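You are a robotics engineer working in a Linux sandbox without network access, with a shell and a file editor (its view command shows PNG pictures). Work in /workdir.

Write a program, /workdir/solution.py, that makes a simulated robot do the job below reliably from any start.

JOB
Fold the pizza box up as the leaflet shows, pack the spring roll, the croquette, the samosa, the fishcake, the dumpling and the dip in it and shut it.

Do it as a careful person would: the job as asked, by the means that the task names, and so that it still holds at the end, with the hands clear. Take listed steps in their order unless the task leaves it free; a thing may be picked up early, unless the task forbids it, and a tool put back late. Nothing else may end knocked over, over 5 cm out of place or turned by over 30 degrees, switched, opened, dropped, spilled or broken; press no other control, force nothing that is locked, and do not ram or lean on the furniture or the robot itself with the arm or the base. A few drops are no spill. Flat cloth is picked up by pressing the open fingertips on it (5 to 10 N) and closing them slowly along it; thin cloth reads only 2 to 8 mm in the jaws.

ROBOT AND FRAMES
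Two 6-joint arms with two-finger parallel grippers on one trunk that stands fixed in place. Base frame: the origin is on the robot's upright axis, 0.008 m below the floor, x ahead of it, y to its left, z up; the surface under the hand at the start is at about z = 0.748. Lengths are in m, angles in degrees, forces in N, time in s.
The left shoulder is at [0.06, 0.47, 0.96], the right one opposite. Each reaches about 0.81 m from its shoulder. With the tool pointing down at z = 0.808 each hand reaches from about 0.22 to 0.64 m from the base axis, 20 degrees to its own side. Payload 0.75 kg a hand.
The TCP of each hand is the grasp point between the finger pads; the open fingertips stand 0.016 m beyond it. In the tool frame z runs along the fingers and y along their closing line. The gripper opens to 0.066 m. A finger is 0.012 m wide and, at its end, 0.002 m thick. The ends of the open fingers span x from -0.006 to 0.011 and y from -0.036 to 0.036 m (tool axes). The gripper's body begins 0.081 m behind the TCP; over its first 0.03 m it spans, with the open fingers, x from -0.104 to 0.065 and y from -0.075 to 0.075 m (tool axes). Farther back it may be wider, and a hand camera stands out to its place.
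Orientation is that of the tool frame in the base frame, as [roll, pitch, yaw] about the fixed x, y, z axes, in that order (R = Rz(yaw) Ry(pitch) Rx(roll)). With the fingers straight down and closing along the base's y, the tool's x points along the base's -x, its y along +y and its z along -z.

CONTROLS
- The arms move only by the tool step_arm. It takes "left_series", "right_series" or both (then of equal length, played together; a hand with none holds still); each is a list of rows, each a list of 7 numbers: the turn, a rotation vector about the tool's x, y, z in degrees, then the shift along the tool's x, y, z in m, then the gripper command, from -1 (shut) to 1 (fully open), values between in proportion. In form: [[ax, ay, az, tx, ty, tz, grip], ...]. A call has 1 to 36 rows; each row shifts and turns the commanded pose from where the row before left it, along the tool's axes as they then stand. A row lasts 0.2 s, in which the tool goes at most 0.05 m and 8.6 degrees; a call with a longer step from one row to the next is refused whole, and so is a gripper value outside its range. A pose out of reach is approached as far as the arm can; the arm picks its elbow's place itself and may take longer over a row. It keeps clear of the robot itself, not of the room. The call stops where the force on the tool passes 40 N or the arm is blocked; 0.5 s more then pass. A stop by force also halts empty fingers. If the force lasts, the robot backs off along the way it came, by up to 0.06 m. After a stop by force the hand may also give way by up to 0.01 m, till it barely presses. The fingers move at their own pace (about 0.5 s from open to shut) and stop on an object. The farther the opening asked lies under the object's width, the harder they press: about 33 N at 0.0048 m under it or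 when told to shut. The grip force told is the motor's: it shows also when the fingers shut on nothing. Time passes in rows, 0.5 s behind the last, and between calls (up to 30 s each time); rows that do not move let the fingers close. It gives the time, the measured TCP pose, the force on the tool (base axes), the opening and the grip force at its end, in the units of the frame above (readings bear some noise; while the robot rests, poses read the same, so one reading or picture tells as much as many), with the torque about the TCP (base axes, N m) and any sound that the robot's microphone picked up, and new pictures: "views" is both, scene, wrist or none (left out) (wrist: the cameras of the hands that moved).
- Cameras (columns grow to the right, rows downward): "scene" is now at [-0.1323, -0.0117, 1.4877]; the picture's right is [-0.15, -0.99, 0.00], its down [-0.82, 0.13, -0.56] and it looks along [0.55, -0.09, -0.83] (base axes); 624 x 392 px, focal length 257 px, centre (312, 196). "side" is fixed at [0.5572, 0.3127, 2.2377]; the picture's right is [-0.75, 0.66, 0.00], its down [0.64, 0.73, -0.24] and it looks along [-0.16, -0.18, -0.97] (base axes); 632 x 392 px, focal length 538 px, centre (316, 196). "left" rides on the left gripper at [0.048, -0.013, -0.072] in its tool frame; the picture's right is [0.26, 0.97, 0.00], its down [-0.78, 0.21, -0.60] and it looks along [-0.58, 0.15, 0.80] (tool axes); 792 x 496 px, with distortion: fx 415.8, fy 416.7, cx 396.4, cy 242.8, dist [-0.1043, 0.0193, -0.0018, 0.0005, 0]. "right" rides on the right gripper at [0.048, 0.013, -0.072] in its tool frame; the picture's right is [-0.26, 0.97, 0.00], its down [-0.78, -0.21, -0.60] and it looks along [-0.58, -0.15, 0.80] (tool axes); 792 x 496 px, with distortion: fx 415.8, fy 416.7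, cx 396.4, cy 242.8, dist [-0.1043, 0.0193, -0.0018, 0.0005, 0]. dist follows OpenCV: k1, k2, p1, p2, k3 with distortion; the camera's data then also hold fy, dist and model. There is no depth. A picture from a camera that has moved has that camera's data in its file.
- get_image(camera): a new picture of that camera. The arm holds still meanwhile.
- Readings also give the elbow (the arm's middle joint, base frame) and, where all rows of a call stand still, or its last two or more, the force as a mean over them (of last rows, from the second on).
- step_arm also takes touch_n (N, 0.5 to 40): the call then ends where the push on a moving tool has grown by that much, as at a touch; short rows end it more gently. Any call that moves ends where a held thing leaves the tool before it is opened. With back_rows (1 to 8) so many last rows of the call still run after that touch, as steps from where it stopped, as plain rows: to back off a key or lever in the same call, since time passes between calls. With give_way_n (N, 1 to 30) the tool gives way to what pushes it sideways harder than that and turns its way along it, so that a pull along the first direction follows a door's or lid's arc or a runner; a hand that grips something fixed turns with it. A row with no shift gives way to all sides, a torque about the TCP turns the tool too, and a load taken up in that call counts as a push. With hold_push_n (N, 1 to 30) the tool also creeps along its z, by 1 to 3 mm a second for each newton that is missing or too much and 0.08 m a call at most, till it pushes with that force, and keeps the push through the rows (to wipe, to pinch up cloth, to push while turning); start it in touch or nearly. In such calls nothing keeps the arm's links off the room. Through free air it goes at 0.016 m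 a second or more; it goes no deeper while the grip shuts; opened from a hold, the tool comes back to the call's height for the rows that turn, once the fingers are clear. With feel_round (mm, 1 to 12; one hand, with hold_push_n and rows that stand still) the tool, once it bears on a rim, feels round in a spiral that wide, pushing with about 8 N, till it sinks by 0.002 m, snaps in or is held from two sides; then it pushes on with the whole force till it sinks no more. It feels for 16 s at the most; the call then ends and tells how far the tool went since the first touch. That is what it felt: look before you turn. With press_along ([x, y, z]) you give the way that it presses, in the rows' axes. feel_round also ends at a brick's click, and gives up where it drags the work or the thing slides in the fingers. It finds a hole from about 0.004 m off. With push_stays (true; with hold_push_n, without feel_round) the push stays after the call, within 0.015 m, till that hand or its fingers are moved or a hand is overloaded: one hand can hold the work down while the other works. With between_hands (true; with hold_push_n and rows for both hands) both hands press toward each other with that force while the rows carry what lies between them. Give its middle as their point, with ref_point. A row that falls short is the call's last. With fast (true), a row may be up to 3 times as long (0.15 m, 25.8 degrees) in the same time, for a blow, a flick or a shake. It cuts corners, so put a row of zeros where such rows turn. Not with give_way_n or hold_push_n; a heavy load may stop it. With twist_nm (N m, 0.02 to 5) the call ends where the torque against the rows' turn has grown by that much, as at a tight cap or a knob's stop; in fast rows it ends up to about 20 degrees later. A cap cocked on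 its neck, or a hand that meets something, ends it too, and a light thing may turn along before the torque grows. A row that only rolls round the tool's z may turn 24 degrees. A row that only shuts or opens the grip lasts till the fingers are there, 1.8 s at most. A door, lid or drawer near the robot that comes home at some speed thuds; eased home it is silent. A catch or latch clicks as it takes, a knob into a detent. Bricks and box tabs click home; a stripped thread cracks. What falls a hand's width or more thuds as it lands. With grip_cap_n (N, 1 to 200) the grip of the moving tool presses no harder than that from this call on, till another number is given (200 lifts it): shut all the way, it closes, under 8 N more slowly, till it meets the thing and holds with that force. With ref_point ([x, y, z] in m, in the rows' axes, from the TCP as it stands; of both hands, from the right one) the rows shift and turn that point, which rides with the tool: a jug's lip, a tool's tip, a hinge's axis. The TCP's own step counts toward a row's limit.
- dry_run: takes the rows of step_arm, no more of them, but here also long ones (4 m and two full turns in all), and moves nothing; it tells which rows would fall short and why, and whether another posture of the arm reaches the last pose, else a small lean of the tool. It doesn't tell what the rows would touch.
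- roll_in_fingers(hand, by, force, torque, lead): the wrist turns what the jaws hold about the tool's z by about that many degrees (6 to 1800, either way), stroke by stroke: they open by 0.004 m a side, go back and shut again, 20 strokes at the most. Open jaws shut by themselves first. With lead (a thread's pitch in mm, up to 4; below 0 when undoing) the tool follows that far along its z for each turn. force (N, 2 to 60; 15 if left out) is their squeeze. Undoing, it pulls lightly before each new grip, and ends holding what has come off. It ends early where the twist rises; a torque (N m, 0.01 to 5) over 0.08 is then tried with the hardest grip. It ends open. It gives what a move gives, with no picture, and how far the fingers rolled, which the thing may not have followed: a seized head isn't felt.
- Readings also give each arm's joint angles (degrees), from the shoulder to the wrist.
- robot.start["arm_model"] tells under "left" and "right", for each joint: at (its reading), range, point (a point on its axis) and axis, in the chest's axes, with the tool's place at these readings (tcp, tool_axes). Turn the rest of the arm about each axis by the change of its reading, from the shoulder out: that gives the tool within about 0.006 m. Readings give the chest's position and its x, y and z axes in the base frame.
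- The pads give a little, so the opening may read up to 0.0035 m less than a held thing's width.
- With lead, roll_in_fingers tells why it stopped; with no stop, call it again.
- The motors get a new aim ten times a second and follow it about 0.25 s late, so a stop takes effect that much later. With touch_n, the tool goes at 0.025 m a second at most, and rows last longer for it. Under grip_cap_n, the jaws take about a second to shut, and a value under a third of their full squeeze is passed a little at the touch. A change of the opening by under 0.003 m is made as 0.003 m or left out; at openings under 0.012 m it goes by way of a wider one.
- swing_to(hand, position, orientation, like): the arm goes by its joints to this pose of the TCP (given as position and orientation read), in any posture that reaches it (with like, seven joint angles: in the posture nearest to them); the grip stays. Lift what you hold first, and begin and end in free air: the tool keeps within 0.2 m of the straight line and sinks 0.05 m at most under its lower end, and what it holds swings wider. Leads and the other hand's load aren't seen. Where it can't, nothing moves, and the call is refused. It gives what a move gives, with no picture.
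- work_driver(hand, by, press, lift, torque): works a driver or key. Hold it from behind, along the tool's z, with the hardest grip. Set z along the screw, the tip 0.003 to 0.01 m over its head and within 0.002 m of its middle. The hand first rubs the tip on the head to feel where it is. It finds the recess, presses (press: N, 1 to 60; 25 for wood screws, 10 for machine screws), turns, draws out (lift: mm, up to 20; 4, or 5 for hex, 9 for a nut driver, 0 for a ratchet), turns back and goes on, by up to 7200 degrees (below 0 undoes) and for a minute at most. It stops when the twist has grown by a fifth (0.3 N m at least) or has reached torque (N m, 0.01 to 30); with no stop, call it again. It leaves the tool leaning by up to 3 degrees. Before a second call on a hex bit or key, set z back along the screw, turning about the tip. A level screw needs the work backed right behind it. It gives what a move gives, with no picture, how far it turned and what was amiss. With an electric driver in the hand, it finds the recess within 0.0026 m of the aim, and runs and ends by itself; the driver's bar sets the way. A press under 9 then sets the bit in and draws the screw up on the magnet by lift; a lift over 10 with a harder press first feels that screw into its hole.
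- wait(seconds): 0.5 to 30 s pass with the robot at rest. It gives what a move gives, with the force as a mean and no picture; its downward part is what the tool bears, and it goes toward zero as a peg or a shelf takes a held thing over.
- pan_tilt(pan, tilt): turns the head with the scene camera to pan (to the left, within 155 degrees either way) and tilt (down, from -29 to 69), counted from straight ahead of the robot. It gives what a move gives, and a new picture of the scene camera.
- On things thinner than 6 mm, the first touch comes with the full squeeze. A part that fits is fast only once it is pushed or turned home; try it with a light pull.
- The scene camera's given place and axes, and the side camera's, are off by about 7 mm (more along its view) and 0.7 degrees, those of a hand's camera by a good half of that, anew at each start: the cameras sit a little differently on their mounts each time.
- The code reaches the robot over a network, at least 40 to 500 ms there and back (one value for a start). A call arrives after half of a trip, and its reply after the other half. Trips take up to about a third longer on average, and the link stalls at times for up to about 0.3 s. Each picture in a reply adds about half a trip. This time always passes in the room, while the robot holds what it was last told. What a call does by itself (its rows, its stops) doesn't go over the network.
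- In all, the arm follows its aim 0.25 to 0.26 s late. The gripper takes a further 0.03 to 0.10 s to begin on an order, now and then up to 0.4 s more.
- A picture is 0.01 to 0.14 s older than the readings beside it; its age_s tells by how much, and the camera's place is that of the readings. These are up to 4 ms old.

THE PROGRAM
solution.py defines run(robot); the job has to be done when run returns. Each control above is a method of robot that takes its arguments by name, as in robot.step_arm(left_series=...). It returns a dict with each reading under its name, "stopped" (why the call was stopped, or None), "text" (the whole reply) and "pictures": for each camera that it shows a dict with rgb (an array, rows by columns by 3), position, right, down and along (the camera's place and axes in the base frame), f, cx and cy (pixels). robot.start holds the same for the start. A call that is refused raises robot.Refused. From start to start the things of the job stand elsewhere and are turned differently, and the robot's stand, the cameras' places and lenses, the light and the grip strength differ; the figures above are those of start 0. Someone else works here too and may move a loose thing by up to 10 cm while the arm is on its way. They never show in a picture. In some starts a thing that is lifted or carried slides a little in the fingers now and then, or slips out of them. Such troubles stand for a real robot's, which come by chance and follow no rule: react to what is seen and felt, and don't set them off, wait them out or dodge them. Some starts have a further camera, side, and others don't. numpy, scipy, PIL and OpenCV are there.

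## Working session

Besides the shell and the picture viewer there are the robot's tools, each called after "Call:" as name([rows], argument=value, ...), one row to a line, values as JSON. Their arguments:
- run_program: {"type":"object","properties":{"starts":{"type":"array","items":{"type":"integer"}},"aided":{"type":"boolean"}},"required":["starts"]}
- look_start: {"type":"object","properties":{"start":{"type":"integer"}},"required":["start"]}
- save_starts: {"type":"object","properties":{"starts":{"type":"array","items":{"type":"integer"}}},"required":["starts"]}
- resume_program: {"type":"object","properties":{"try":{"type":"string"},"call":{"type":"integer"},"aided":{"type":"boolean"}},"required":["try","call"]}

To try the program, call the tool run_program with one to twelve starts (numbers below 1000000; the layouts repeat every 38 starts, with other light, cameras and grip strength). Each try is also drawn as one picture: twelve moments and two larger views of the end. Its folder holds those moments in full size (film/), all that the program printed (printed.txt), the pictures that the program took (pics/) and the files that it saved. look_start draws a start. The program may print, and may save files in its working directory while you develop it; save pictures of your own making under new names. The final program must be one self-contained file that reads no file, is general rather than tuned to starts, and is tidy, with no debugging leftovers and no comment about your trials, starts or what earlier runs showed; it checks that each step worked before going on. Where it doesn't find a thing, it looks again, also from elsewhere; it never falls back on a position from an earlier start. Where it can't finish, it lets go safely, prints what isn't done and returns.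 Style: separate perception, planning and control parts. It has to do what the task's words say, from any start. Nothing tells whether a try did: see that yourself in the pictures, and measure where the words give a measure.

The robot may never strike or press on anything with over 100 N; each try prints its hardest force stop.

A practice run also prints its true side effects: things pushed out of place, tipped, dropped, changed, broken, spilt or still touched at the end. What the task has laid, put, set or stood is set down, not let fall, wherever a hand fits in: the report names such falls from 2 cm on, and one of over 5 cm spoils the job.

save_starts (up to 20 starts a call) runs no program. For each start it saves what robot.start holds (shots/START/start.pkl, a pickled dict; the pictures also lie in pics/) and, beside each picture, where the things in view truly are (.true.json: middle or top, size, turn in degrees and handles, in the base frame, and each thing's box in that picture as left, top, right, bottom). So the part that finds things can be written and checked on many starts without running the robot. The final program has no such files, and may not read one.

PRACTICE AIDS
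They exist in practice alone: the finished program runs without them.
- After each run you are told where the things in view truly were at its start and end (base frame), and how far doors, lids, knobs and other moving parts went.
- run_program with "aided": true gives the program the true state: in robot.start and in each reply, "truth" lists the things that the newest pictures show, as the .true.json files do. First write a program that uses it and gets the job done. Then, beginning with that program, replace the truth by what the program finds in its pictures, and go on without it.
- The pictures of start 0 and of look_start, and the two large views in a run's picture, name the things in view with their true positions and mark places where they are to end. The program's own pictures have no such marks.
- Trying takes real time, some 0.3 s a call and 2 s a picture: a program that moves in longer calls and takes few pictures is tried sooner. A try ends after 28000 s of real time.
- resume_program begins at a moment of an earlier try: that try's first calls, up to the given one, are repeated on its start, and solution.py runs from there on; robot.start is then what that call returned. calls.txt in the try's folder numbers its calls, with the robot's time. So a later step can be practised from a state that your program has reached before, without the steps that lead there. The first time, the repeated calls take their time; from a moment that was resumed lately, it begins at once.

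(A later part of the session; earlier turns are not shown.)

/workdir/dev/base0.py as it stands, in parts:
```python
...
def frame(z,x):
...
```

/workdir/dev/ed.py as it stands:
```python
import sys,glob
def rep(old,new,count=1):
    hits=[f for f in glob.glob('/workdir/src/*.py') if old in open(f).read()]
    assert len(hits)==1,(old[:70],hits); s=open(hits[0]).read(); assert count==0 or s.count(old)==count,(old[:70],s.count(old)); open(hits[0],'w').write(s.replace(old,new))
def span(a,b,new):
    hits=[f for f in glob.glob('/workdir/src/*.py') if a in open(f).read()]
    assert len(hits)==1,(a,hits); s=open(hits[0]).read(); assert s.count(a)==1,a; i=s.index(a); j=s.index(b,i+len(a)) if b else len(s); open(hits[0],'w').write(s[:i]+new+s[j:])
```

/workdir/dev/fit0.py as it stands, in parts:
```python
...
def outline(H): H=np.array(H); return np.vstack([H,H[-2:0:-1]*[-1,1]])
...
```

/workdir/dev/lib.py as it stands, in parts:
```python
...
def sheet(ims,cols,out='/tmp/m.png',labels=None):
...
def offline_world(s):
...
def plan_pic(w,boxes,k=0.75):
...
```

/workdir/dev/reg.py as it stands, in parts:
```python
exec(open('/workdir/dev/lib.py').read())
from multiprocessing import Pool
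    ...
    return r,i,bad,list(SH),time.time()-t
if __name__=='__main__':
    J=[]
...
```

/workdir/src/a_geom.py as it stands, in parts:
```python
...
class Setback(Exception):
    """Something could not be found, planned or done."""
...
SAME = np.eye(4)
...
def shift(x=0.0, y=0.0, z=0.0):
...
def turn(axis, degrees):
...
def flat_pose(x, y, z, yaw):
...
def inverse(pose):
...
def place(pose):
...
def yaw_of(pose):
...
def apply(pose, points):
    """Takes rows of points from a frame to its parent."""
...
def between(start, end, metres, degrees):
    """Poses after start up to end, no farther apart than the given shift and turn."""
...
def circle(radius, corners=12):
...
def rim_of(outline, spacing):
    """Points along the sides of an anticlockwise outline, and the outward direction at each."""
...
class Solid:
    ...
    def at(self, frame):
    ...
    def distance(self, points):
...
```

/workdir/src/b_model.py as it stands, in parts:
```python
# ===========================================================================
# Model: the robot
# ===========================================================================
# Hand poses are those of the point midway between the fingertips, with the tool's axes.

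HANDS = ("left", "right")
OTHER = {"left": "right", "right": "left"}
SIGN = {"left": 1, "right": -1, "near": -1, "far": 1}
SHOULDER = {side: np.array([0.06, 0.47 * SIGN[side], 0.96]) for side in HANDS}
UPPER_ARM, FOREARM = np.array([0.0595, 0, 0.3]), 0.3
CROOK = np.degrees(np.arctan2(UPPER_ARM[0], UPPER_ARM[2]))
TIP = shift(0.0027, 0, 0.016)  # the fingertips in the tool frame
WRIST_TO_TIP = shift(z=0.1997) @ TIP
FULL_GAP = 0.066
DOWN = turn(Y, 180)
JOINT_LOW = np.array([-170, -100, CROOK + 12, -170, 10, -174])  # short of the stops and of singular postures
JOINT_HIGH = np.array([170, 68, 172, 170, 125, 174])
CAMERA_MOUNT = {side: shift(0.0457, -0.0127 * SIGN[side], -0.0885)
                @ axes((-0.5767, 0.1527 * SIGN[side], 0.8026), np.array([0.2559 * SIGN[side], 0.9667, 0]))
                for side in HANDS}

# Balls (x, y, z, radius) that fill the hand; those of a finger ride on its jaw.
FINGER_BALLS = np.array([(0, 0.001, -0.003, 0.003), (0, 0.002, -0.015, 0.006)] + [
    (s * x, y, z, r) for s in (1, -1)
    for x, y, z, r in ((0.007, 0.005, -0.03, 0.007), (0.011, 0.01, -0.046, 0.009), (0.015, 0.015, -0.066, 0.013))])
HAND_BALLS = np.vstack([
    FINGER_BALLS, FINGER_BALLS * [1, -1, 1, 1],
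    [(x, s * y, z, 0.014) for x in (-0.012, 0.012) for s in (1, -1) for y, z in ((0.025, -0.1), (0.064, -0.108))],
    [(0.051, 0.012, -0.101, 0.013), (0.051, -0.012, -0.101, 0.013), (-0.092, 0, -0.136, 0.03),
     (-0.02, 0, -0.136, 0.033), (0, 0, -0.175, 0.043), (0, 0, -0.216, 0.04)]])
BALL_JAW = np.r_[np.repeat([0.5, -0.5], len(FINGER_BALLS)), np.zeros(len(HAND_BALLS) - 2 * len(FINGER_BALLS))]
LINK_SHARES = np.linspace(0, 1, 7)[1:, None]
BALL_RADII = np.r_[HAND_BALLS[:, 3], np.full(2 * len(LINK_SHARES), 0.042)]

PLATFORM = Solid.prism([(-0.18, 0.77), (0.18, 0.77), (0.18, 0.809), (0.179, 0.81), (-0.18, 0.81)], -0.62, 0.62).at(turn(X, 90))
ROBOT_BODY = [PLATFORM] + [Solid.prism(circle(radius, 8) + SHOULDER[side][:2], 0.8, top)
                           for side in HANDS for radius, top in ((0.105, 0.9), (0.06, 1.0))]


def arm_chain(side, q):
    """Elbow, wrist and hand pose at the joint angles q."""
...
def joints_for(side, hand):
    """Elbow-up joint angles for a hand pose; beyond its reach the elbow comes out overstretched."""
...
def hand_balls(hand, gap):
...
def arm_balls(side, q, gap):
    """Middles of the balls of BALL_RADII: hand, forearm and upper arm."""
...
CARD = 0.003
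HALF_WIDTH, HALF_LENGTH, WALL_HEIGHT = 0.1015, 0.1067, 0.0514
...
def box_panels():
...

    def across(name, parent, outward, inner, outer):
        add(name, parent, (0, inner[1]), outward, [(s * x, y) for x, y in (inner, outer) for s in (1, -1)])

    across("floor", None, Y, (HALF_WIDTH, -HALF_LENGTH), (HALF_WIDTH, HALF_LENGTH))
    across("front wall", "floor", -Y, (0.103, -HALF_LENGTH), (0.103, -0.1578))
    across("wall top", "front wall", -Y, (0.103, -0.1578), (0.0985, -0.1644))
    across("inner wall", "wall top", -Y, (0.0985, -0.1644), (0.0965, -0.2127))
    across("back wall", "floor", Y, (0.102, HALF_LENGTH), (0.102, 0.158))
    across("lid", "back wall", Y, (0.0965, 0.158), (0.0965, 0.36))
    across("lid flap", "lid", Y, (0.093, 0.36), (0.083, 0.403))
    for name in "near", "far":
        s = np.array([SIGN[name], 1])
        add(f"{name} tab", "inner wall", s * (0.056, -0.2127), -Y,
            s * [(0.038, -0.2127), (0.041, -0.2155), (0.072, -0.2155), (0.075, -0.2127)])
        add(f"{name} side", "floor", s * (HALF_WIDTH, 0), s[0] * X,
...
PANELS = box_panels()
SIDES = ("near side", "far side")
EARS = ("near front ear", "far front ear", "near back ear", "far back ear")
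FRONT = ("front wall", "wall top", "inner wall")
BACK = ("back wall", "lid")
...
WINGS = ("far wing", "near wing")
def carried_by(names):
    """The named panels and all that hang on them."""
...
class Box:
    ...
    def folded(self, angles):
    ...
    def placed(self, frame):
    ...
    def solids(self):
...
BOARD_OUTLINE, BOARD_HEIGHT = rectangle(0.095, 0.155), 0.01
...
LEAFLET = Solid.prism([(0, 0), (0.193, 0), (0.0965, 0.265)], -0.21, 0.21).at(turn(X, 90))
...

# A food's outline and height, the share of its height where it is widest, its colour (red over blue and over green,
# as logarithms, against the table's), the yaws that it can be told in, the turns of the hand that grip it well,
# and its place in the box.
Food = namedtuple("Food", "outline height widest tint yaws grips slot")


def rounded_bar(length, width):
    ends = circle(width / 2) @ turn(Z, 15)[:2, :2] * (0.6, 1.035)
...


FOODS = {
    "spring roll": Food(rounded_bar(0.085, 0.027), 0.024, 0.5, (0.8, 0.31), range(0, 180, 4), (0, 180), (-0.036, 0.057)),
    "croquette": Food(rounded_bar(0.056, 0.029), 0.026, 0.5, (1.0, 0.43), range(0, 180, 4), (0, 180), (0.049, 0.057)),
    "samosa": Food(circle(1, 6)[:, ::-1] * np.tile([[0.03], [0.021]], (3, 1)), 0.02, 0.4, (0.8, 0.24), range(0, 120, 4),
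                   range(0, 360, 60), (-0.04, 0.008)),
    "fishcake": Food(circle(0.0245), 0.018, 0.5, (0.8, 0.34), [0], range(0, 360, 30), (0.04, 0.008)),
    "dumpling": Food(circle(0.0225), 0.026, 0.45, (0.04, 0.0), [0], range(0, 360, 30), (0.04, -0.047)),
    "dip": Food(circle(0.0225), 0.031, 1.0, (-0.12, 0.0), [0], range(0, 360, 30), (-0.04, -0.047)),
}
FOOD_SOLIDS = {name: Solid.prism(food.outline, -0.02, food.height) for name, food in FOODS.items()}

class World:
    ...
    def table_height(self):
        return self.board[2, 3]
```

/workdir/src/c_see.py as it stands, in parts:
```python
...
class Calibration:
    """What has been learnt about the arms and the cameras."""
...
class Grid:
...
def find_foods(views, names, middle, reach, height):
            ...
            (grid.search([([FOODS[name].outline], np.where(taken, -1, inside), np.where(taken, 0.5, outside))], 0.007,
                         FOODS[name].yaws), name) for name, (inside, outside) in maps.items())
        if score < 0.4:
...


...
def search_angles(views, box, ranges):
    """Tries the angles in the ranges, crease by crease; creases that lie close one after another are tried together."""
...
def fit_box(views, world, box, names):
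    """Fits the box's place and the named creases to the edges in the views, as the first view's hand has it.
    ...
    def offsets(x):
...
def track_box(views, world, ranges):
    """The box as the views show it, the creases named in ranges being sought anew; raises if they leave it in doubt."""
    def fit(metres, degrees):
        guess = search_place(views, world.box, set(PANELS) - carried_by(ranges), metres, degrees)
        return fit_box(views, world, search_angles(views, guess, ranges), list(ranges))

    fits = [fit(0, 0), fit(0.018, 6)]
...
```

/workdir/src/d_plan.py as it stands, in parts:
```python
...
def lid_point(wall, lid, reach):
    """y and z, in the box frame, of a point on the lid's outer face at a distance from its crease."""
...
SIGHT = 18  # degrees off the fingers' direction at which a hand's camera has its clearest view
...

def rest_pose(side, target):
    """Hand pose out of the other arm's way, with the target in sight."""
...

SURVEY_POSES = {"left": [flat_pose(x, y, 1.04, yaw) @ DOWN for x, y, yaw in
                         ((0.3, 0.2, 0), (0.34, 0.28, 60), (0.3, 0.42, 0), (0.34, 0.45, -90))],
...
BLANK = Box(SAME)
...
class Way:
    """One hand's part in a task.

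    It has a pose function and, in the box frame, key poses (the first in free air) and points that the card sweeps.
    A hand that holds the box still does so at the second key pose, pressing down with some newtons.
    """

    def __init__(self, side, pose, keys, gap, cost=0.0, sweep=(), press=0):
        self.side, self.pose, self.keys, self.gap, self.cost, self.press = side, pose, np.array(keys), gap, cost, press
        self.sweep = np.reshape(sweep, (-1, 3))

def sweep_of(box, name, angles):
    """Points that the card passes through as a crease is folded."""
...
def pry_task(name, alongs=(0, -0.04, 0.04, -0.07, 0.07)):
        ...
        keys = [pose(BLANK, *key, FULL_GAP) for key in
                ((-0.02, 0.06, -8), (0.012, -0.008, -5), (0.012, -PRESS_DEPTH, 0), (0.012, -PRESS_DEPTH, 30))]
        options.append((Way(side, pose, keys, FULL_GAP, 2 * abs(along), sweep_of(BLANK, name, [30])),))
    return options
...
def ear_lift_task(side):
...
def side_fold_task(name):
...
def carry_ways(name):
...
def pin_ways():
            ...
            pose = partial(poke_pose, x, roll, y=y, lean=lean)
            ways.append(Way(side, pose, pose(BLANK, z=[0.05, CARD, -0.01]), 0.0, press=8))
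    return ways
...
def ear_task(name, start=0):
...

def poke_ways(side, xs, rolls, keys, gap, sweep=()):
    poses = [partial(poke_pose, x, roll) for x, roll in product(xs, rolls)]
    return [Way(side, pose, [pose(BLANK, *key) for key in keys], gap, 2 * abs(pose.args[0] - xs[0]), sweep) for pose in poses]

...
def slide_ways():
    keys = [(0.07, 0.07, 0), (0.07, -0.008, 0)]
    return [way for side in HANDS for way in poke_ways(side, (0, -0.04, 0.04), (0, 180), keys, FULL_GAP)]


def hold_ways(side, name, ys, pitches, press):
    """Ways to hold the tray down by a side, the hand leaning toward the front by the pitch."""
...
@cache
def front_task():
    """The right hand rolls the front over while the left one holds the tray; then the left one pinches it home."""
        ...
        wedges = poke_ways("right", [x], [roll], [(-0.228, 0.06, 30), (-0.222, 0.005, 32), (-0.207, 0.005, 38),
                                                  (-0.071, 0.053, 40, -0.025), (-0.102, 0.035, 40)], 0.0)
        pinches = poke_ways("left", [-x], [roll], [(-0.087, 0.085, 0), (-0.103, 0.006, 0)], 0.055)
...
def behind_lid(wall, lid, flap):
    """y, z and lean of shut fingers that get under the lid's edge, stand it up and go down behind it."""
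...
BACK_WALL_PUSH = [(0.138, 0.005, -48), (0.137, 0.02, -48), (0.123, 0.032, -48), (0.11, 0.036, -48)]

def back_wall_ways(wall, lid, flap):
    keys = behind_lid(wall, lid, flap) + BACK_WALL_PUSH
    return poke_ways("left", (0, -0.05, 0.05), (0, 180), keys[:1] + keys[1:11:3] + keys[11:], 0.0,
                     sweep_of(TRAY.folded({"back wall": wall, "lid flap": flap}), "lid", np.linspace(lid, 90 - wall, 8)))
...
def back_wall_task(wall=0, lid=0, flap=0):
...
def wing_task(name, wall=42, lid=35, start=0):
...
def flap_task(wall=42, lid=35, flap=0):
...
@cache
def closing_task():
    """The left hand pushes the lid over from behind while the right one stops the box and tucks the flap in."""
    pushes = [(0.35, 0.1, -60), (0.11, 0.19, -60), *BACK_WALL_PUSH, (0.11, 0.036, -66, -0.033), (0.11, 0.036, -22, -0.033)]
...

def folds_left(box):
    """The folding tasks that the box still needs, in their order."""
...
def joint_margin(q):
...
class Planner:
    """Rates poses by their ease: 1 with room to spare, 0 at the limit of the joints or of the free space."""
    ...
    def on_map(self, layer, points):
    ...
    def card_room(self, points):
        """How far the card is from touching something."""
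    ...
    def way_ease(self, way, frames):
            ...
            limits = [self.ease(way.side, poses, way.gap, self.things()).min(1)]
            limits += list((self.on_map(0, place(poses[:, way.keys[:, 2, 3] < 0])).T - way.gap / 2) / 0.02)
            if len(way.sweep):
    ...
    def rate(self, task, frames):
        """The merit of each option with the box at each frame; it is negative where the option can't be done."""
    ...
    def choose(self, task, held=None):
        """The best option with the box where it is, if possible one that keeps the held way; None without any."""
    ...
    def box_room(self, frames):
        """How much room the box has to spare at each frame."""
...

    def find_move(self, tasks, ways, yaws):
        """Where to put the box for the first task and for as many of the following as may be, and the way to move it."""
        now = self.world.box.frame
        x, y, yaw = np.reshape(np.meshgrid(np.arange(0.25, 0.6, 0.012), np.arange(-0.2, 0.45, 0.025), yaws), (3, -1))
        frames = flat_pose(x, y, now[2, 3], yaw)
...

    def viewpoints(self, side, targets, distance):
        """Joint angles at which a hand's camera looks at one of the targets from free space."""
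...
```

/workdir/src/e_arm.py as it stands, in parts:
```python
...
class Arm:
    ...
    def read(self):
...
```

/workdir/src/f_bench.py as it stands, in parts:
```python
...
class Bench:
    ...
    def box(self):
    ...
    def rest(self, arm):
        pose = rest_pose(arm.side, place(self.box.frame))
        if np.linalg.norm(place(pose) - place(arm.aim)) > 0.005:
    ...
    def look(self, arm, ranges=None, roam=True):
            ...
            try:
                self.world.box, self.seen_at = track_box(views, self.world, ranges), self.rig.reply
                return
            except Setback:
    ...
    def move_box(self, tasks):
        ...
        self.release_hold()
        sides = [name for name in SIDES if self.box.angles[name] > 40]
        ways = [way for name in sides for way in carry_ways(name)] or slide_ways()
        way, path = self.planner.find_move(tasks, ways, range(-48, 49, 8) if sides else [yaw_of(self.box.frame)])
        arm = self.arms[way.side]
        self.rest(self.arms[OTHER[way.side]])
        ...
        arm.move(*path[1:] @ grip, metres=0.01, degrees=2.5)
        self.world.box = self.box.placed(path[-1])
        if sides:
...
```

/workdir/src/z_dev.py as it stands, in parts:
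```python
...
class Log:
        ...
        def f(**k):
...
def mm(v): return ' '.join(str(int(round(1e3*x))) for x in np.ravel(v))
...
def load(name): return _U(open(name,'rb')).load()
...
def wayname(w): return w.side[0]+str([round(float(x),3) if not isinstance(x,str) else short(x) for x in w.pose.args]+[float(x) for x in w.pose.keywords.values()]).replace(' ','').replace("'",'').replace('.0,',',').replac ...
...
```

```bash
cd /workdir; cat > /tmp/e.py <<'E'
exec(open('/workdir/dev/ed.py').read())
# ---- model
span("# A food's outline and height","def rounded_bar",'''# A food's outline and height, the share of its height where it is widest, its colour (red over blue and over green,
# as logarithms, against the table's), the turn after which it looks the same, the turn from one good grip to the next,
# and its place in the box.
Food = namedtuple("Food", "outline height widest tint period grip_step slot")


''')
span('FOODS = {\n','FOOD_SOLIDS','''FOODS = {
    "spring roll": Food(rounded_bar(0.085, 0.027), 0.024, 0.5, (0.8, 0.31), 180, 180, (-0.052, 0.035)),
    "croquette": Food(rounded_bar(0.056, 0.029), 0.026, 0.5, (1.0, 0.43), 180, 180, (0.052, 0.02)),
    "samosa": Food(circle(1, 6)[:, ::-1] * np.tile([[0.03], [0.021]], (3, 1)), 0.02, 0.4, (0.8, 0.24), 120, 60, (0.004, 0.058)),
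    "fishcake": Food(circle(0.0245), 0.018, 0.5, (0.8, 0.34), 1, 30, (0.0, -0.004)),
    "dumpling": Food(circle(0.0225), 0.026, 0.45, (0.04, 0.0), 1, 30, (0.038, -0.046)),
    "dip": Food(circle(0.0225), 0.031, 1.0, (-0.12, 0.0), 1, 30, (-0.038, -0.046)),
}
''')
rep('''        return self.board[2, 3]
''','''        return self.board[2, 3]

    def in_box(self, frame):
        return all(abs(place(inverse(self.box.frame) @ frame)[:2]) < HALF_WIDTH)

    def on_surface(self, frame):
        """The frame brought to the height of what lies under it."""
        on_board = all(abs(place(inverse(self.board) @ frame)[:2]) < BOARD_OUTLINE.max(0))
        return shift(z=self.table_height + (BOARD_HEIGHT if on_board else CARD * self.in_box(frame)) - frame[2, 3]) @ frame

    def update_box(self, box):
        """What lies in the box has moved with it."""
        motion = box.frame @ inverse(self.box.frame)
        self.foods |= {name: motion @ frame for name, frame in self.foods.items() if self.in_box(frame)}
        self.box = box
''')
rep('FOODS[name].yaws','range(0, FOODS[name].period, 4)')
# ---- perception
rep('''        return fit_box(views, world, search_angles(views, guess, ranges), list(ranges))
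''','''        return fit_box(views, world, search_angles(views, guess, ranges), loose)

    lid_is_up = sum(world.box.angles[name] for name in BACK) > 10
    loose = [name for name in PANELS if name in ranges or lid_is_up and name in BACK]''')
# ---- planning
span('def rest_pose','SURVEY_POSES','''def rest_poses(side, target):
    """Hand poses out of the other arm's way, with the target in sight."""
    spots = SHOULDER[side] + np.array([(0.23, -0.04, 0.08), (0.21, -0.04, 0.17), (0.16, 0.13, 0.17)]) * (1, SIGN[side], 1)
    x, y, z = (target - spots - 0.09 * Z).T
    heading, tilt = np.degrees([np.arctan2(y, x), np.arctan2(np.hypot(x, y), -z)])
    return flat_pose(*spots.T, heading) @ turn(-Y, np.clip(tilt - SIGHT, 0, 35)) @ DOWN


''')
span('@cache\ndef closing_task','def folds_left','''LID_PUSH = [(0.123, 0.034, -70), (0.11, 0.036, -68), (0.11, 0.036, -36), (0.11, 0.036, -34)]  # the lower of the open fingers
BOX_STOP = [(-0.135, 0.1, 50), (-0.122, 0.042, 50), (-0.112, 0.042, 50)]
FLAP_TUCK = [(58, 25, 0.062), (74, 25, 0.062), (75, 32, 0.036), (81.5, 33, 0.03), (81.5, 20, 0.06), (90, 20, 0.06)]


def tuck_key(lid, lean, gap):
    """One fingertip lies on the lid, at that angle, near its edge; the other hangs over the edge, before the flap."""
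    return *lid_point(90, lid, 0.172), lean, -gap / 2


@cache
def closing_task(wall=30, lid=15, flap=85):
    """The left hand pushes the lid over from behind while the right one stops the box and then tucks the flap in."""
    pushes = back_wall_ways(wall, lid, flap, [0], [(*key, -FULL_GAP / 2) for key in LID_PUSH])
    return list(product(pushes, poke_ways("right", [0], (0, 180), BOX_STOP + [tuck_key(*key) for key in FLAP_TUCK], 0.0)))


@cache
def reach_task(slot):
    """The right hand, which can get at the foods, gets to a place in the box."""
    poses = [flat_pose(*slot, [0.08, 0.01], yaw) @ turn(-Y, 25) @ DOWN for yaw in (60, 90, 120)]
    return [(Way("right", None, keys, 0.05),) for keys in poses]


''')
rep('''def back_wall_ways(wall, lid, flap):
    keys = behind_lid(wall, lid, flap) + BACK_WALL_PUSH
    return poke_ways("left", (0, -0.05, 0.05), (0, 180),''','''def back_wall_ways(wall, lid, flap, xs=(0, -0.05, 0.05), more_keys=()):
    keys = [*behind_lid(wall, lid, flap), *BACK_WALL_PUSH, *more_keys]
    return poke_ways("left", xs, (0, 180),''')
rep('''    def viewpoints(self''','''    def rest_pose(self, side):
        poses = rest_poses(side, place(self.world.box.frame))
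        things = self.things() + [(solid, 0.01) for solid in self.world.box.solids]
        return poses[np.minimum(self.ease(side, poses, FULL_GAP, things), 0.5).argmax()]

    def viewpoints(self''')
open('/workdir/src/d_plan_food.py','w').write('''# ===========================================================================
# Planning: taking the foods to the box
# ===========================================================================

CARRY_HEIGHT = 0.07  # of a food's underside over the table
Stage = namedtuple("Stage", "merit side grip goal")  # the hand's pose in the food's frame, and the food's next frame


def width_of(name):
    return np.ptp(FOODS[name].outline[:, 1])


def grips_on(name):
    """Hand poses in a food's frame, and the merit of each: the more upright the better."""
    step = FOODS[name].grip_step
    yaw, pitch, roll = np.reshape(np.meshgrid(range(0, 360, step), (0, -15, 15, -25, 25, -33, 33),
                                              (0, -18, 18) if step == 180 else 0), (3, -1))
    poses = flat_pose(0, 0, 0.011 + abs(roll) / 4000, yaw) @ turn(Y, pitch) @ turn(X, roll) @ DOWN @ shift(z=0.006)
    return poses, 1 - (pitch / 60) ** 2 - (roll / 40) ** 2


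def carry_path(world, start, goal):
    """A food's frames on its level way from over the start to over the goal."""
    start, goal = [shift(z=world.table_height + CARRY_HEIGHT - frame[2, 3]) @ frame for frame in (start, goal)]
    return np.array([start, *between(start, goal, 0.02, 6)])


class FoodPlanner:
    """Finds the hand, the grip and the place for one food's next move."""

    def __init__(self, planner, name):
        self.planner, self.world, self.name = planner, planner.world, name
        self.grips, self.grip_merits = grips_on(name)
        self.others = [FOOD_SOLIDS[other].at(frame) for other, frame in self.world.foods.items() if other != name]
        self.things = [(LEAFLET.at(self.world.leaflet), 0.015)]
        self.things += [(solid, -0.005) for solid in self.others + self.world.box.solids[1:]]

    def ease(self, side, poses):
        poses = np.stack([poses, poses @ shift(z=-0.07), shift(z=CARRY_HEIGHT) @ poses])
        ease = np.zeros(poses.shape[1:-2])
        able = joint_margin(joints_for(side, poses)).min(0) > 0
        if able.any():
            ease[able] = self.planner.ease(side, poses[:, able], width_of(self.name) + 0.008, self.things).min(0)
        return np.where(ease > 0.2, np.minimum(ease, 0.7), 0)

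    def can_carry(self, side, grip, start, goal):
        q = joints_for(side, carry_path(self.world, start, goal) @ grip) - self.planner.calibration.offsets[side]
        return joint_margin(q).min() > 0 and abs(np.diff(q, axis=0)).max() < 40 and self.ease(side, goal @ grip) > 0

    def free(self, frames):
        """Those of the frames at which the food touches no other."""
        rim = apply(frames, np.vstack([rim_of(FOODS[self.name].outline, 0.004)[0], np.zeros(3)]))
        return frames[np.min([solid.distance(rim).min(-1) for solid in self.others + ROBOT_BODY], axis=0) > 0.003]

    def best_stage(self, start, goals):
        stages = []
        for side in HANDS:
            merits = self.ease(side, start @ self.grips) * self.grip_merits
            grips = self.grips[merits > 0]
            merits = self.ease(side, goals[:, None] @ grips) * merits[merits > 0]
            merits *= 1 - abs(yaw_of(inverse(start) @ goals))[:, None] / 900
            stages += [Stage(merits[i, j], side, grips[j], goals[i]) for i, j in np.argwhere(merits > 0)]
        stages.sort(key=lambda stage: -stage.merit)
        return next((stage for stage in stages if self.can_carry(stage.side, stage.grip, start, stage.goal)), None)

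    def slots(self):
        """The food's frames at its place in the box or, if that is taken, at the nearest free one."""
        slot = np.array(FOODS[self.name].slot)
        yaws = (90, 270) if FOODS[self.name].period == 180 else range(0, 360, 30)
        for spot in [slot, *sorted(product(np.linspace(-0.05, 0.05, 11), repeat=2), key=lambda s: np.linalg.norm(s - slot))]:
            frames = self.free(self.world.box.frame @ flat_pose(*spot, CARD / 2, yaws))
            if len(frames):
                return frames
        raise Setback(f"there is no room for the {self.name} in the box")

    def halfway_places(self):
        """Places on the board or in the box where one hand can leave the food for the other, the likeliest first."""
        spots = [self.world.board @ shift(x, y, BOARD_HEIGHT)
                 for x, y in product(np.linspace(-0.06, 0.06, 5), np.linspace(-0.12, 0.12, 9))]
        spots += [self.world.box.frame @ shift(x, y, CARD / 2) for x, y in product((-0.04, 0), (-0.04, -0.01))]
        spots.sort(key=lambda spot: max(np.linalg.norm(place(spot) - SHOULDER[side]) for side in HANDS))
        places = [self.free(spot @ turn(Z, range(0, 360, 30))) for spot in spots]
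        return [frames for frames in places if len(frames)][:12]

    def next_stage(self):
        """The move to the food's slot or, if no hand can make that, to a place from which one can."""
        start, slots = self.world.foods[self.name], self.slots()
        stage = self.best_stage(start, slots)
        for frames in [] if stage else self.halfway_places():
            onward = [self.best_stage(frame, slots) is not None for frame in frames]
            stage = self.best_stage(start, frames[onward])
            if stage:
                break
        if stage is None:
            raise Setback(f"no hand can take the {self.name} to the box")
        return stage


''')
# ---- control
rep('rest_pose(arm.side, place(self.box.frame))','self.planner.rest_pose(arm.side)')
rep('''                self.world.box, self.seen_at = track_box(views, self.world, ranges), self.rig.reply
''','''                self.world.update_box(track_box(views, self.world, ranges))
                self.seen_at = self.rig.reply
''')
rep('self.world.box = self.box.placed(path[-1])','self.world.update_box(self.box.placed(path[-1]))')
rep('''        ways = [way for name in sides for way in carry_ways(name)] or slide_ways()
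        way, path = self.planner.find_move(tasks, ways, range(-48, 49, 8) if sides else [yaw_of(self.box.frame)])
''','''        way, path = self.planner.find_move(tasks)
''')
rep('''        sides = [name for name in SIDES if self.box.angles[name] > 40]
''','''        sides = standing_sides(self.box)
''')
rep('def find_move(self, tasks, ways, yaws):','def find_move(self, tasks):')
rep('''        now = self.world.box.frame
        x, y, yaw = np.reshape(np.meshgrid(np.arange(0.25''','''        now, ways = self.world.box.frame, moving_ways(self.world.box)
        yaws = range(-48, 49, 8) if standing_sides(self.world.box) else yaw_of(now)
        x, y, yaw = np.reshape(np.meshgrid(np.arange(0.25''')
rep('''def hold_ways(side''','''def standing_sides(box):
    return [name for name in SIDES if box.angles[name] > 40]


def moving_ways(box):
    """Ways to take the box by a side, clear of the lid; while no side stands, to press on the blank."""
    lid = [solid for name, solid in zip(PANELS, box.placed(SAME).solids) if name in carried_by(["lid"])]
    return [way for name in standing_sides(box) for way in carry_ways(name)
            if min((solid.distance(hand_balls(way.keys, way.gap)) - HAND_BALLS[:, 3]).min() for solid in lid) > 0.01
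            ] or slide_ways()


def hold_ways(side''')
E
python3 /tmp/e.py; mv src/d_plan_food.py src/d_zfood.py; ls src
cat > dev/sim.py <<'E'
exec(open('/workdir/dev/lib.py').read())
from multiprocessing import Pool
def one(s):
    w=offline_world(s); P=Planner(w,Calibration()); t0=time.time(); boxes=[w.box]; out=f'{s}: '
    m=lambda t:P.rate(t,w.box.frame[None]).max(); order=sorted(SIDES,key=lambda n:-m(ear_lift_task(n)))
    A=[x for n in order for x in((n[0],ear_lift_task(n),{n:12}),(n[0].upper(),pry_task(n),{n:45}),('o',side_fold_task(n),{n:85}))]+[('e',ear_task(n),{n:90}) for n in EARS]
    A+=[('R',front_task(),dict.fromkeys(FRONT,90)),('L',back_wall_task(),{'back wall':35,'lid':5})]+[('w',wing_task(n,35,5),{n:90}) for n in WINGS]+[('f',flap_task(35,5),{'back wall':30,'lid':10,'lid flap':85}),('P',None,{}),('C',closing_task(),{})]
    def move(tasks):
        try: way,path=P.find_move(tasks)
        except Setback: return f'<FAIL>'
        w.update_box(w.box.placed(path[-1])); boxes.append(w.box); return ' %s%s,%d] '%('[' if standing_sides(w.box) else 'SLIDE[',mm(place(path[-1])[:2]/10).replace(' ',','),round(yaw_of(path[-1])))
    for i,(n,t,after) in enumerate(A):
        if n=='P':
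            tasks=[closing_task()]+[reach_task(f.slot) for f in reversed(FOODS.values())]
            if not all(P.choose(t) for t in tasks): out+=move(tasks)
            out+='{'
            for name in FOODS:
                for k in range(3):
                    try: st=FoodPlanner(P,name).next_stage()
                    except Setback: out+='<FAIL>'; del w.foods[name]; break
                    w.foods[name]=st.goal; d=np.linalg.norm(place(inverse(w.box.frame)@st.goal)[:2]-FOODS[name].slot); out+=st.side[0]+'%d'%round(np.degrees(np.arccos(-st.grip[2,2])))
                    if d<0.02: break
                    out+='>' if not w.in_box(st.goal) else '~'
            out+='}'; continue
        if P.choose(t) is None: out+=move([a[1] for a in A[i:-2]] or [t])
        out+=n+(str(int(m(t)*10)) if m(t)<0.3 else ''); w.box=w.box.folded(after)
    return out+' %ds'%(time.time()-t0),plan_pic(w,boxes,0.62)
if __name__=='__main__':
    S=[int(a) for a in sys.argv[1:]] or range(38); R=Pool(2).map(one,S,1); print('\n'.join(r[0] for r in R)); sheet([r[1] for r in R],8,labels=S)
E
OMP_NUM_THREADS=1 python3 dev/sim.py
```

```text
a_geom.py
b_model.py
c_see.py
d_plan.py
d_zfood.py
e_arm.py
f_bench.py
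g_fold.py
h_lid.py
y_run.py
z_dev.py
0: fFo [38,20,8] n2<FAIL>N0o [36,20,0] eeeeRLwwf [36,5,0] {r15r23r25r15r0r0}C 4s
1: fFo<FAIL>n-7<FAIL>N-8 [39,32,0] oe [36,20,0] eeeRLwwf [36,12,0] {r33r37r15~l0r25r25r15}C 6s
2: n2No [39,30,-8] fFoeeee [41,22,-8] RLwwf [38,12,8] {l30r15~l0r15~l0r15~l0r15~l15r15}C 6s
3: fFon1Noe [39,22,0] eeeRLwwf [37,5,0] {r25r23r33r15r15r0}C 4s
4: fFon2N1o2e [33,2,-16] eeeR2Lwwf{r15r15r25r0r0r0}C 1s
5: fFo [44,35,-8] nNoe2e2e2 [36,27,0] eR [39,22,0] Lwwf [32,12,-8] {l18r37r15~l0r25r15r15}C 6s
6: fFonNo [42,22,-16] eeeeR2L2 [41,20,-8] wwf [36,12,0] {r33l37r0>l15l25r25r15}C 6s
7: fFo [42,25,0] nNo [37,25,0] eeee [37,27,0] R [38,22,0] Lwwf [32,17,-8] {r15>l0r0>l0r0>l0r33l25l15}C 8s
8: n2No [36,17,0] fFoeeeeRLwwf [36,5,-8] {r15r25r33r15r0r15}C 3s
9: fFo [41,27,8] nNoe [37,20,0] eeeRLwwf [35,5,-8] {r15r15r33r15r0r0}C 4s
10: fF [26,25,16] o [39,27,8] nN2o [37,27,-8] e2e2eeR2 [38,22,0] Lwwf [39,15,0] {l18l23l33r0>l0r0>l0r25}C 6s
11: nNo [38,27,-16] fFoeeee [43,20,-8] RLwwf [36,5,-16] {r15r15r33r15r0r0}C 4s
12: nNo [35,25,0] fFoeeeeR2 [38,22,0] Lwwf [38,15,0] {l25r0>l15l25r0>l15l33r15}C 6s
13: nNo [37,25,24] fFo [38,22,-8] eeeeR2L2w2w2f2 [37,15,0] {r0>l0r0>l0r0>l0l25r0>l0l15}C 5s
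14: fFo [43,22,0] nNo [38,32,-16] eeee [39,27,-8] R [39,22,0] Lwwf [37,15,-8] {l15l37l15r0>l0l25r15}C 9s
15:  SLIDE[54,20,-25] nN [45,15,32] ofFo [50,22,-48] eee [49,22,-16] e<FAIL>R0 [47,15,-8] Lwwf [42,10,-16] {l23r0>l18l33r33r15r15}C 8s
16: fFo [42,35,-32] nNoeee [38,22,0] eRLwwf [36,5,-8] {r15r23r33r15r0r0}C 5s
17:  SLIDE[33,10,-4] fFo [39,20,-8] nNoeeeeRLwwf [33,5,-8] {r15r15r25r0r0r0}C 3s
18: nN2o [35,25,0] fFoeeeeR [37,22,0] Lwwf [36,12,0] {r33r37r15~l0r25r25r15}C 5s
19: f2Fo [43,27,0] nNoeeee [41,22,0] RLwwf [37,5,0] {<FAIL>r23r33r15r15r0}C 6s
20:  SLIDE[29,30,-13] fFo [42,30,8] nNo<FAIL>e-9 [39,30,-8] eee<FAIL>R-5 [39,22,0] Lwwf [33,20,0] {l0l18l25r0>l0r0>l0r25}C 7s
21: f2 SLIDE[36,12,-10] Fo [42,17,0] nNoe [36,17,0] eeeRLwwf [36,5,0] {r30r23r25r15r0r0}C 4s
22: nNo [37,27,0] fFoeeeeR [38,22,0] Lwwf [36,7,0] {r25r30r33r15r15r0}C 6s
23: nNo [37,27,0] fFoeeeeR [38,22,0] Lwwf [38,5,0] {r15r23r33r15r15r15}C 6s
24: nNo [37,27,0] fFoeeeeR [38,22,0] Lwwf [38,5,0] {r18r23r33r15r15r0}C 8s
25: <FAIL>n-7<FAIL>N-8 [38,40,-24] o [35,20,16] fFo [36,20,0] eeeeRLwwf [32,12,-8] {l23r37r15~l0r25r15r15}C 5s
26: nNo [37,27,-8] fFoeeeeR [38,22,0] Lwwf [37,5,0] {r15r23r25r15r15r0}C 7s
27: fFo [38,32,16] nNo [36,27,0] eeeeR [38,22,8] Lwwf [35,12,-8] {r33r37r15~l0r25r15r15}C 4s
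28: nN2o [38,22,16] fFoeeeeR [38,22,0] Lwwf [37,5,0] {r15r23r25r15r15r0}C 8s
29: nNo [38,22,16] fFoeeeeR [38,22,0] Lwwf [38,5,0] {r18r23r33r15r15r0}C 9s
30: fFo [41,25,8] nNoeeeeRL1w1w1f1 [37,5,0] {r15r23r33r15r15r25}C 3s
31: nNo [37,27,0] fFoeeeeR [39,22,0] Lwwf [39,2,8] {r15r23r25r15r15r0}C 9s
32: fFon2Noe [38,22,0] eeeRLwwf [36,5,0] {r15r25r25r15r15r15}C 3s
33: fFo [44,30,-8] nNoeeee [39,22,0] RLwwf [33,5,-8] {r15r15r33r0r0r0}C 6s
34: fFo [42,25,0] nNoeeeeRL1w1w1f1 [37,5,0] {r15r23r33r15r15r0}C 3s
35: fFo [42,25,0] nNoeeeeRL1w1w1f1 [37,5,0] {r15r23r33r15r15r0}C 4s
36: nNo [39,22,16] fFoeeeeR [39,22,0] Lwwf [37,5,0] {r15r23r33r15r15r0}C 8s
37: fF1o [44,32,-8] nNo [41,30,-16] e2eee<FAIL>R-19 [39,22,0] Lwwf [37,15,0] {r18>l0l23r0>l0l15l25l15}C 6s
```

```bash
cd /workdir; rm -f /tmp/m.png; sed -i 's/plan_pic(w,boxes,0.62)/plan_pic(w,boxes,0.62 if len(S)>8 else 1.5)/; s/for r in R\],8,labels/for r in R],8 if len(S)>8 else 3,labels/' dev/sim.py; OMP_NUM_THREADS=1 python3 dev/sim.py 0 1 25 15 20 37 >/dev/null
```

```text
(no output)
```

View /tmp/m.png

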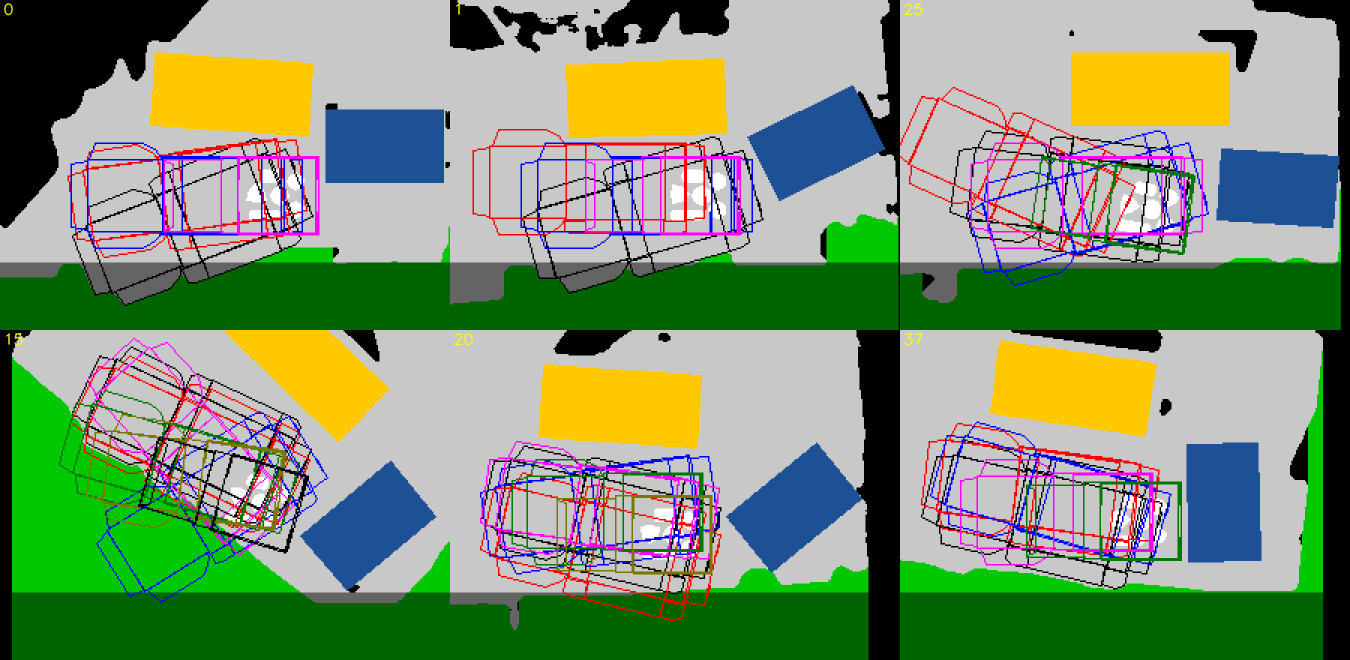

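```bash
cd /workdir; cat > /tmp/e.py <<'E'
exec(open('/workdir/dev/ed.py').read())
rep('''    It has a pose function and, in the box frame, key poses (the first in free air) and points that the card sweeps.
''','''    It has a pose function and, in the box frame, key poses (the first in free air), points that the card sweeps,
    and points that need the table under them.
''')
rep('''cost=0.0, sweep=(), press=0):''','''cost=0.0, sweep=(), footing=(), press=0):''')
rep('''        self.sweep = np.reshape(sweep, (-1, 3))''','''        self.sweep, self.footing = np.reshape(sweep, (-1, 3)), np.reshape(footing, (-1, 3))''')
rep('''        options.append((Way(side, pose, keys, FULL_GAP, 2 * abs(along), sweep_of(BLANK, name, [30])),))''','''        pin = place(pose(BLANK, 0.012, 0, 0, 0))
        options.append((Way(side, pose, keys, FULL_GAP, 2 * abs(along), sweep_of(BLANK, name, [30]), pin),))''')
rep('0.0, press=8))','0.0, footing=(x, y, 0), press=8))')
rep('''def poke_ways(side, xs, rolls, keys, gap, sweep=()):
    poses = [partial(poke_pose, x, roll) for x, roll in product(xs, rolls)]
    return [Way(side, pose, [pose(BLANK, *key) for key in keys], gap, 2 * abs(pose.args[0] - xs[0]), sweep) for pose in poses]''','''def poke_ways(side, xs, rolls, keys, gap, sweep=(), footing=()):
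    poses = [partial(poke_pose, x, roll) for x, roll in product(xs, rolls)]
    return [Way(side, pose, [pose(BLANK, *key) for key in keys], gap, 2 * abs(pose.args[0] - xs[0]), sweep, footing)
            for pose in poses]''')
rep('''    return [way for side in HANDS for way in poke_ways(side, (0, -0.04, 0.04), (0, 180), keys, FULL_GAP)]''','''    return [way for side in HANDS
            for way in poke_ways(side, (0, -0.04, 0.04), (0, 180), keys, FULL_GAP, footing=(-0.04, 0.1, 0))]''')
rep('''(self.on_map(0, place(poses[:, way.keys[:, 2, 3] < 0])).T - way.gap / 2) / 0.02''','''(self.on_map(0, apply(frames[able], way.footing)).T - 0.006) / 0.02''')
rep('np.arange(-0.2, 0.45, 0.025)','np.arange(-0.1, 0.45, 0.0125)')
E
python3 /tmp/e.py;  OMP_NUM_THREADS=1 python3 dev/sim.py 0 1 25 15 20 37 19
cat > dev/why.py <<'E'
exec(open('/workdir/dev/lib.py').read())
def why(P,way,F):
    poses=F@way.keys; q=joints_for(way.side,poses); m=np.minimum(q-JOINT_LOW,JOINT_HIGH-q); k,j=np.unravel_index(m.argmin(),m.shape); r=[(m.min()/10,'q%d@%d'%(j+1,k))]; balls=arm_balls(way.side,q,way.gap)
    if abs(np.diff(q,axis=0)).max()>170: r.append((-1,'wrap'))
    for n,(s,mg) in zip(['leaf','board']+list(P.world.foods)+['plat','lb','lb2','rb','rb2'],P.things()+[(s,0.016) for s in ROBOT_BODY]):
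        d=(s.distance(balls)-BALL_RADII)[:,:(-6 if mg==0.016 else None)]-mg; k,j=np.unravel_index(d.argmin(),d.shape); r.append((d.min()/0.02,'%s@%d,b%d'%(n,k,j)))
    if len(way.footing): r.append(((P.on_map(0,apply(F,way.footing)).min()-0.006)/0.02,'foot'))
    if len(way.sweep): r.append(((P.card_room(apply(F,way.sweep))-0.004)/0.015,'sweep'))
    return sorted(r)
def explain(P,task,frames,n=2):
    room=P.box_room(frames); frames=frames[room>0]; print(len(frames),'frames'); frames=frames[::max(1,len(frames)//150)]; R=[]
    for F in frames:
        W={w:why(P,w,F) for w in set().union(*task)}
        o=max(task,key=lambda o:min(W[w][0] for w in o)); R.append((min(W[w][0][0] for w in o),mm(place(F)[:2]),round(yaw_of(F)),[(wayname(w),['%.1f %s'%x for x in W[w][:3] if x[0]<0.5]) for w in o]))
    for r in sorted(R,key=lambda r:-r[0])[:n]: print(*r[1:])
def grid(w,yaws=range(-48,49,8)):
    x,y,yaw=np.reshape(np.meshgrid(np.arange(0.3,0.55,0.012),np.arange(0.1,0.4,0.0125),yaws),(3,-1)); return flat_pose(x,y,w.box.frame[2,3],yaw)
E
cat > /tmp/f.py <<'E'
exec(open('/workdir/dev/why.py').read())
for s,t,a in [(s,front_task(),dict.fromkeys(SIDES+EARS,88)) for s in (15,20,37)]+[(s,pry_task('near side'),{'far side':85}) for s in (0,1,25)]:
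    w=offline_world(s); P=Planner(w,Calibration()); w.box=w.box.folded(a); print(s,end=' '); explain(P,t,grid(w))
E
python3 /tmp/f.py
```

```text
0: fFo [38,21,8] n2<FAIL>N0o [36,21,0] eeeeRLwwf [36,6,0] {r15r23r33r15r15r0}C 7s
1: fFo<FAIL>n-7<FAIL>N-8 [39,32,0] oe [36,20,0] eeeRLwwf [32,9,-8] {r25r25r0~l0r15r15r0}C 10s
25: <FAIL>n-7<FAIL>N-8 [38,39,-24] o [35,29,16] fFo [36,21,0] eeeeRLwwf [32,14,-8] {l23r37r15~l0r25r15r15}C 8s
15: nN [49,20,40] ofFo [51,24,-48] eee [51,25,-8] e [49,19,-40] R2 [47,15,-8] Lwwf [42,10,-16] {l23r0>l18l33r33r15r15}C 13s
20:  SLIDE[30,29,-13] fFo [42,30,8] nNo [39,36,-8] eeee<FAIL>R-47 [39,22,0] Lwwf [35,19,0] {l0l18l25r0>l0r0>l0r25}C 10s
37: fF1o [44,32,-8] nNo [41,29,-16] eeee<FAIL>R-3 [39,22,0] Lwwf [37,19,0] {r18>l0l37r0>l0l15l25l15}C 12s
19: f2Fo [42,24,0] nNoeeeeRLwwf [35,6,0] {<FAIL>r23r33r15r15r0}C 7s
15 687 frames
492 188 -40 [('r[-0.068,0]', ['0.3 plat@1,b23', '0.4 q5@2']), ('l[ns,-0.04,0,1]', []), ('l[0.068,0]', ['0.4 q2@1'])]
492 200 -40 [('r[-0.068,0]', ['0.1 q2@3', '0.3 plat@1,b23']), ('l[ns,-0.04,0,1]', []), ('l[0.068,0]', [])]
20 363 frames
384 288 -8 [('r[-0.068,0]', ['0.1 q2@3', '0.3 spring roll@2,b19']), ('l[ns,-0.04,0,1]', []), ('l[0.068,0]', [])]
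360 288 0 [('r[-0.068,0]', ['-0.1 spring roll@2,b19', '0.4 q2@3']), ('l[ns,-0.04,0,1]', []), ('l[0.068,0]', [])]
37 1022 frames
396 288 -8 [('r[-0.068,0]', ['-0.1 q2@3', '0.2 dip@1,b19']), ('l[ns,-0.04,0,1]', []), ('l[0.068,0]', [])]
432 262 0 [('r[-0.068,0]', ['-0.1 fishcake@1,b14', '-0.1 board@1,b9', '-0.0 q2@3']), ('l[ns,-0.04,0,1]', []), ('l[0.068,0]', [])]
0 383 frames
360 250 16 [('l[ns,0.07,-1]', ['-0.3 plat@0,b9', '-0.1 sweep'])]
360 275 16 [('l[ns,0.07,-1]', ['-0.3 plat@0,b9', '-0.1 sweep'])]
1 536 frames
396 350 0 [('l[ns,0.04,1]', ['0.2 plat@0,b1'])]
384 237 8 [('l[ns,0.07,1]', ['0.1 plat@0,b1', '0.3 q6@0'])]
25 1340 frames
444 400 -40 [('l[ns,-0.07,1]', [])]
420 387 -32 [('l[ns,-0.07,1]', [])]
```

```bash
cd /workdir; python3 - <<'E'
import pickle
r=pickle.load(open('shots/8/start.pkl','rb')); m=r['arm_model']['right']
print([j['range'] for j in m['joints']] if 'joints' in m else m)
E
cat > /tmp/e.py <<'E'
exec(open('/workdir/dev/ed.py').read())
rep('((-0.02, 0.06, -8), (0.012, -0.008, -5)','((-0.02, 0.095, -8), (0.012, 0.05, -5), (0.012, -0.008, -5)')
E
python3 /tmp/e.py
cat > /tmp/f.py <<'E'
exec(open('/workdir/dev/why.py').read())
src=open('/workdir/src/d_plan.py').read(); i=src.index('def front_task'); exec(src[i:src.index('@cache',i)].replace('0.053, 40, -0.025','0.053, 48, -0.028').replace('0.035, 40','0.04, 48'))
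for s,t,a in [(s,front_task(),dict.fromkeys(SIDES+EARS,88)) for s in (20,37)]+[(s,t('near side'),{'far side':85}) for s in (0,1) for t in (pry_task,ear_lift_task)]:
    w=offline_world(s); P=Planner(w,Calibration()); w.box=w.box.folded(a); print(s,end=' '); explain(P,t,grid(w))
E
python3 /tmp/f.py
```

```text
{'at': [40.04, 5.13, 0.0, 84.5, 0.13, 91.74, 39.82], 'range': [[-175.0, 175.0], [-104.0, 70.0], [0.0, 0.0], [2.0, 178.0], [-175.0, 175.0], [-105.0, 126.0], [-175.0, 175.0]], 'point': [[0.06, -0.47, -0.048], [0.06, -0.47, 0.0], [0.06, -0.47, 0.0], [0.1259, -0.4146, 0.2935], [0.2791, -0.2859, 0.2948], [0.3556, -0.2216, 0.2954], [0.3536, -0.223, 0.1907]], 'axis': [[0.0, 0.0, 1.0], [-0.6433, 0.7656, 0.0], [0.0, 0.0, 0.0], [-0.6433, 0.7656, 0.0], [0.7656, 0.6433, 0.0065], [-0.6433, 0.7656, 0.0022], [-0.0197, -0.0137, -0.9997]], 'slides': [False, False, False, False, False, False, False], 'tcp': [0.3518, -0.2243, 0.0957], 'tool_axes': [[-0.9998, -0.003, 0.019], [-0.0033, 0.9999, -0.0136], [-0.0189, -0.0137, -0.9997]]}
20 363 frames
384 288 -8 [('r[-0.068,0]', ['0.3 spring roll@2,b19', '0.4 q2@3']), ('l[ns,-0.04,0,1]', []), ('l[0.068,0]', [])]
372 300 -8 [('r[-0.068,0]', ['0.2 q2@3', '0.3 plat@1,b25']), ('l[ns,-0.04,0,1]', []), ('l[0.068,0]', [])]
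37 1022 frames
408 288 -8 [('r[-0.068,0]', ['0.2 dip@1,b19', '0.2 q2@3']), ('l[ns,-0.04,0,1]', []), ('l[0.068,0]', [])]
396 288 -8 [('r[-0.068,0]', ['0.2 dip@1,b19', '0.3 q2@3']), ('l[ns,-0.04,0,1]', []), ('l[0.068,0]', [])]
0 383 frames
384 188 0 [('l[ns,-0.04,-1]', ['-0.0 plat@2,b12'])]
384 175 0 [('l[ns,-0.04,-1]', ['-0.0 plat@2,b12'])]
0 383 frames
372 150 8 [('l[nfe,0,1]', ['0.2 q5@4', '0.4 plat@4,b26']), ('l[ns,0.111,-1]', ['0.1 plat@2,b23'])]
372 225 -8 [('l[nbe,0,1]', ['0.0 plat@4,b25']), ('l[ns,-0.111,1]', ['0.1 plat@2,b21', '0.4 q5@2', '0.4 lb@0,b17'])]
1 536 frames
396 350 0 [('l[ns,0,-1]', ['0.4 plat@2,b19'])]
384 237 8 [('l[ns,0.07,-1]', ['0.3 plat@2,b23'])]
1 536 frames
384 337 8 [('l[nfe,0,-1]', ['0.4 plat@4,b24']), ('l[ns,0.111,1]', ['0.5 plat@2,b17'])]
384 288 8 [('l[nfe,0,-1]', ['0.4 plat@4,b24']), ('l[ns,0.111,1]', ['0.5 plat@2,b17'])]
```

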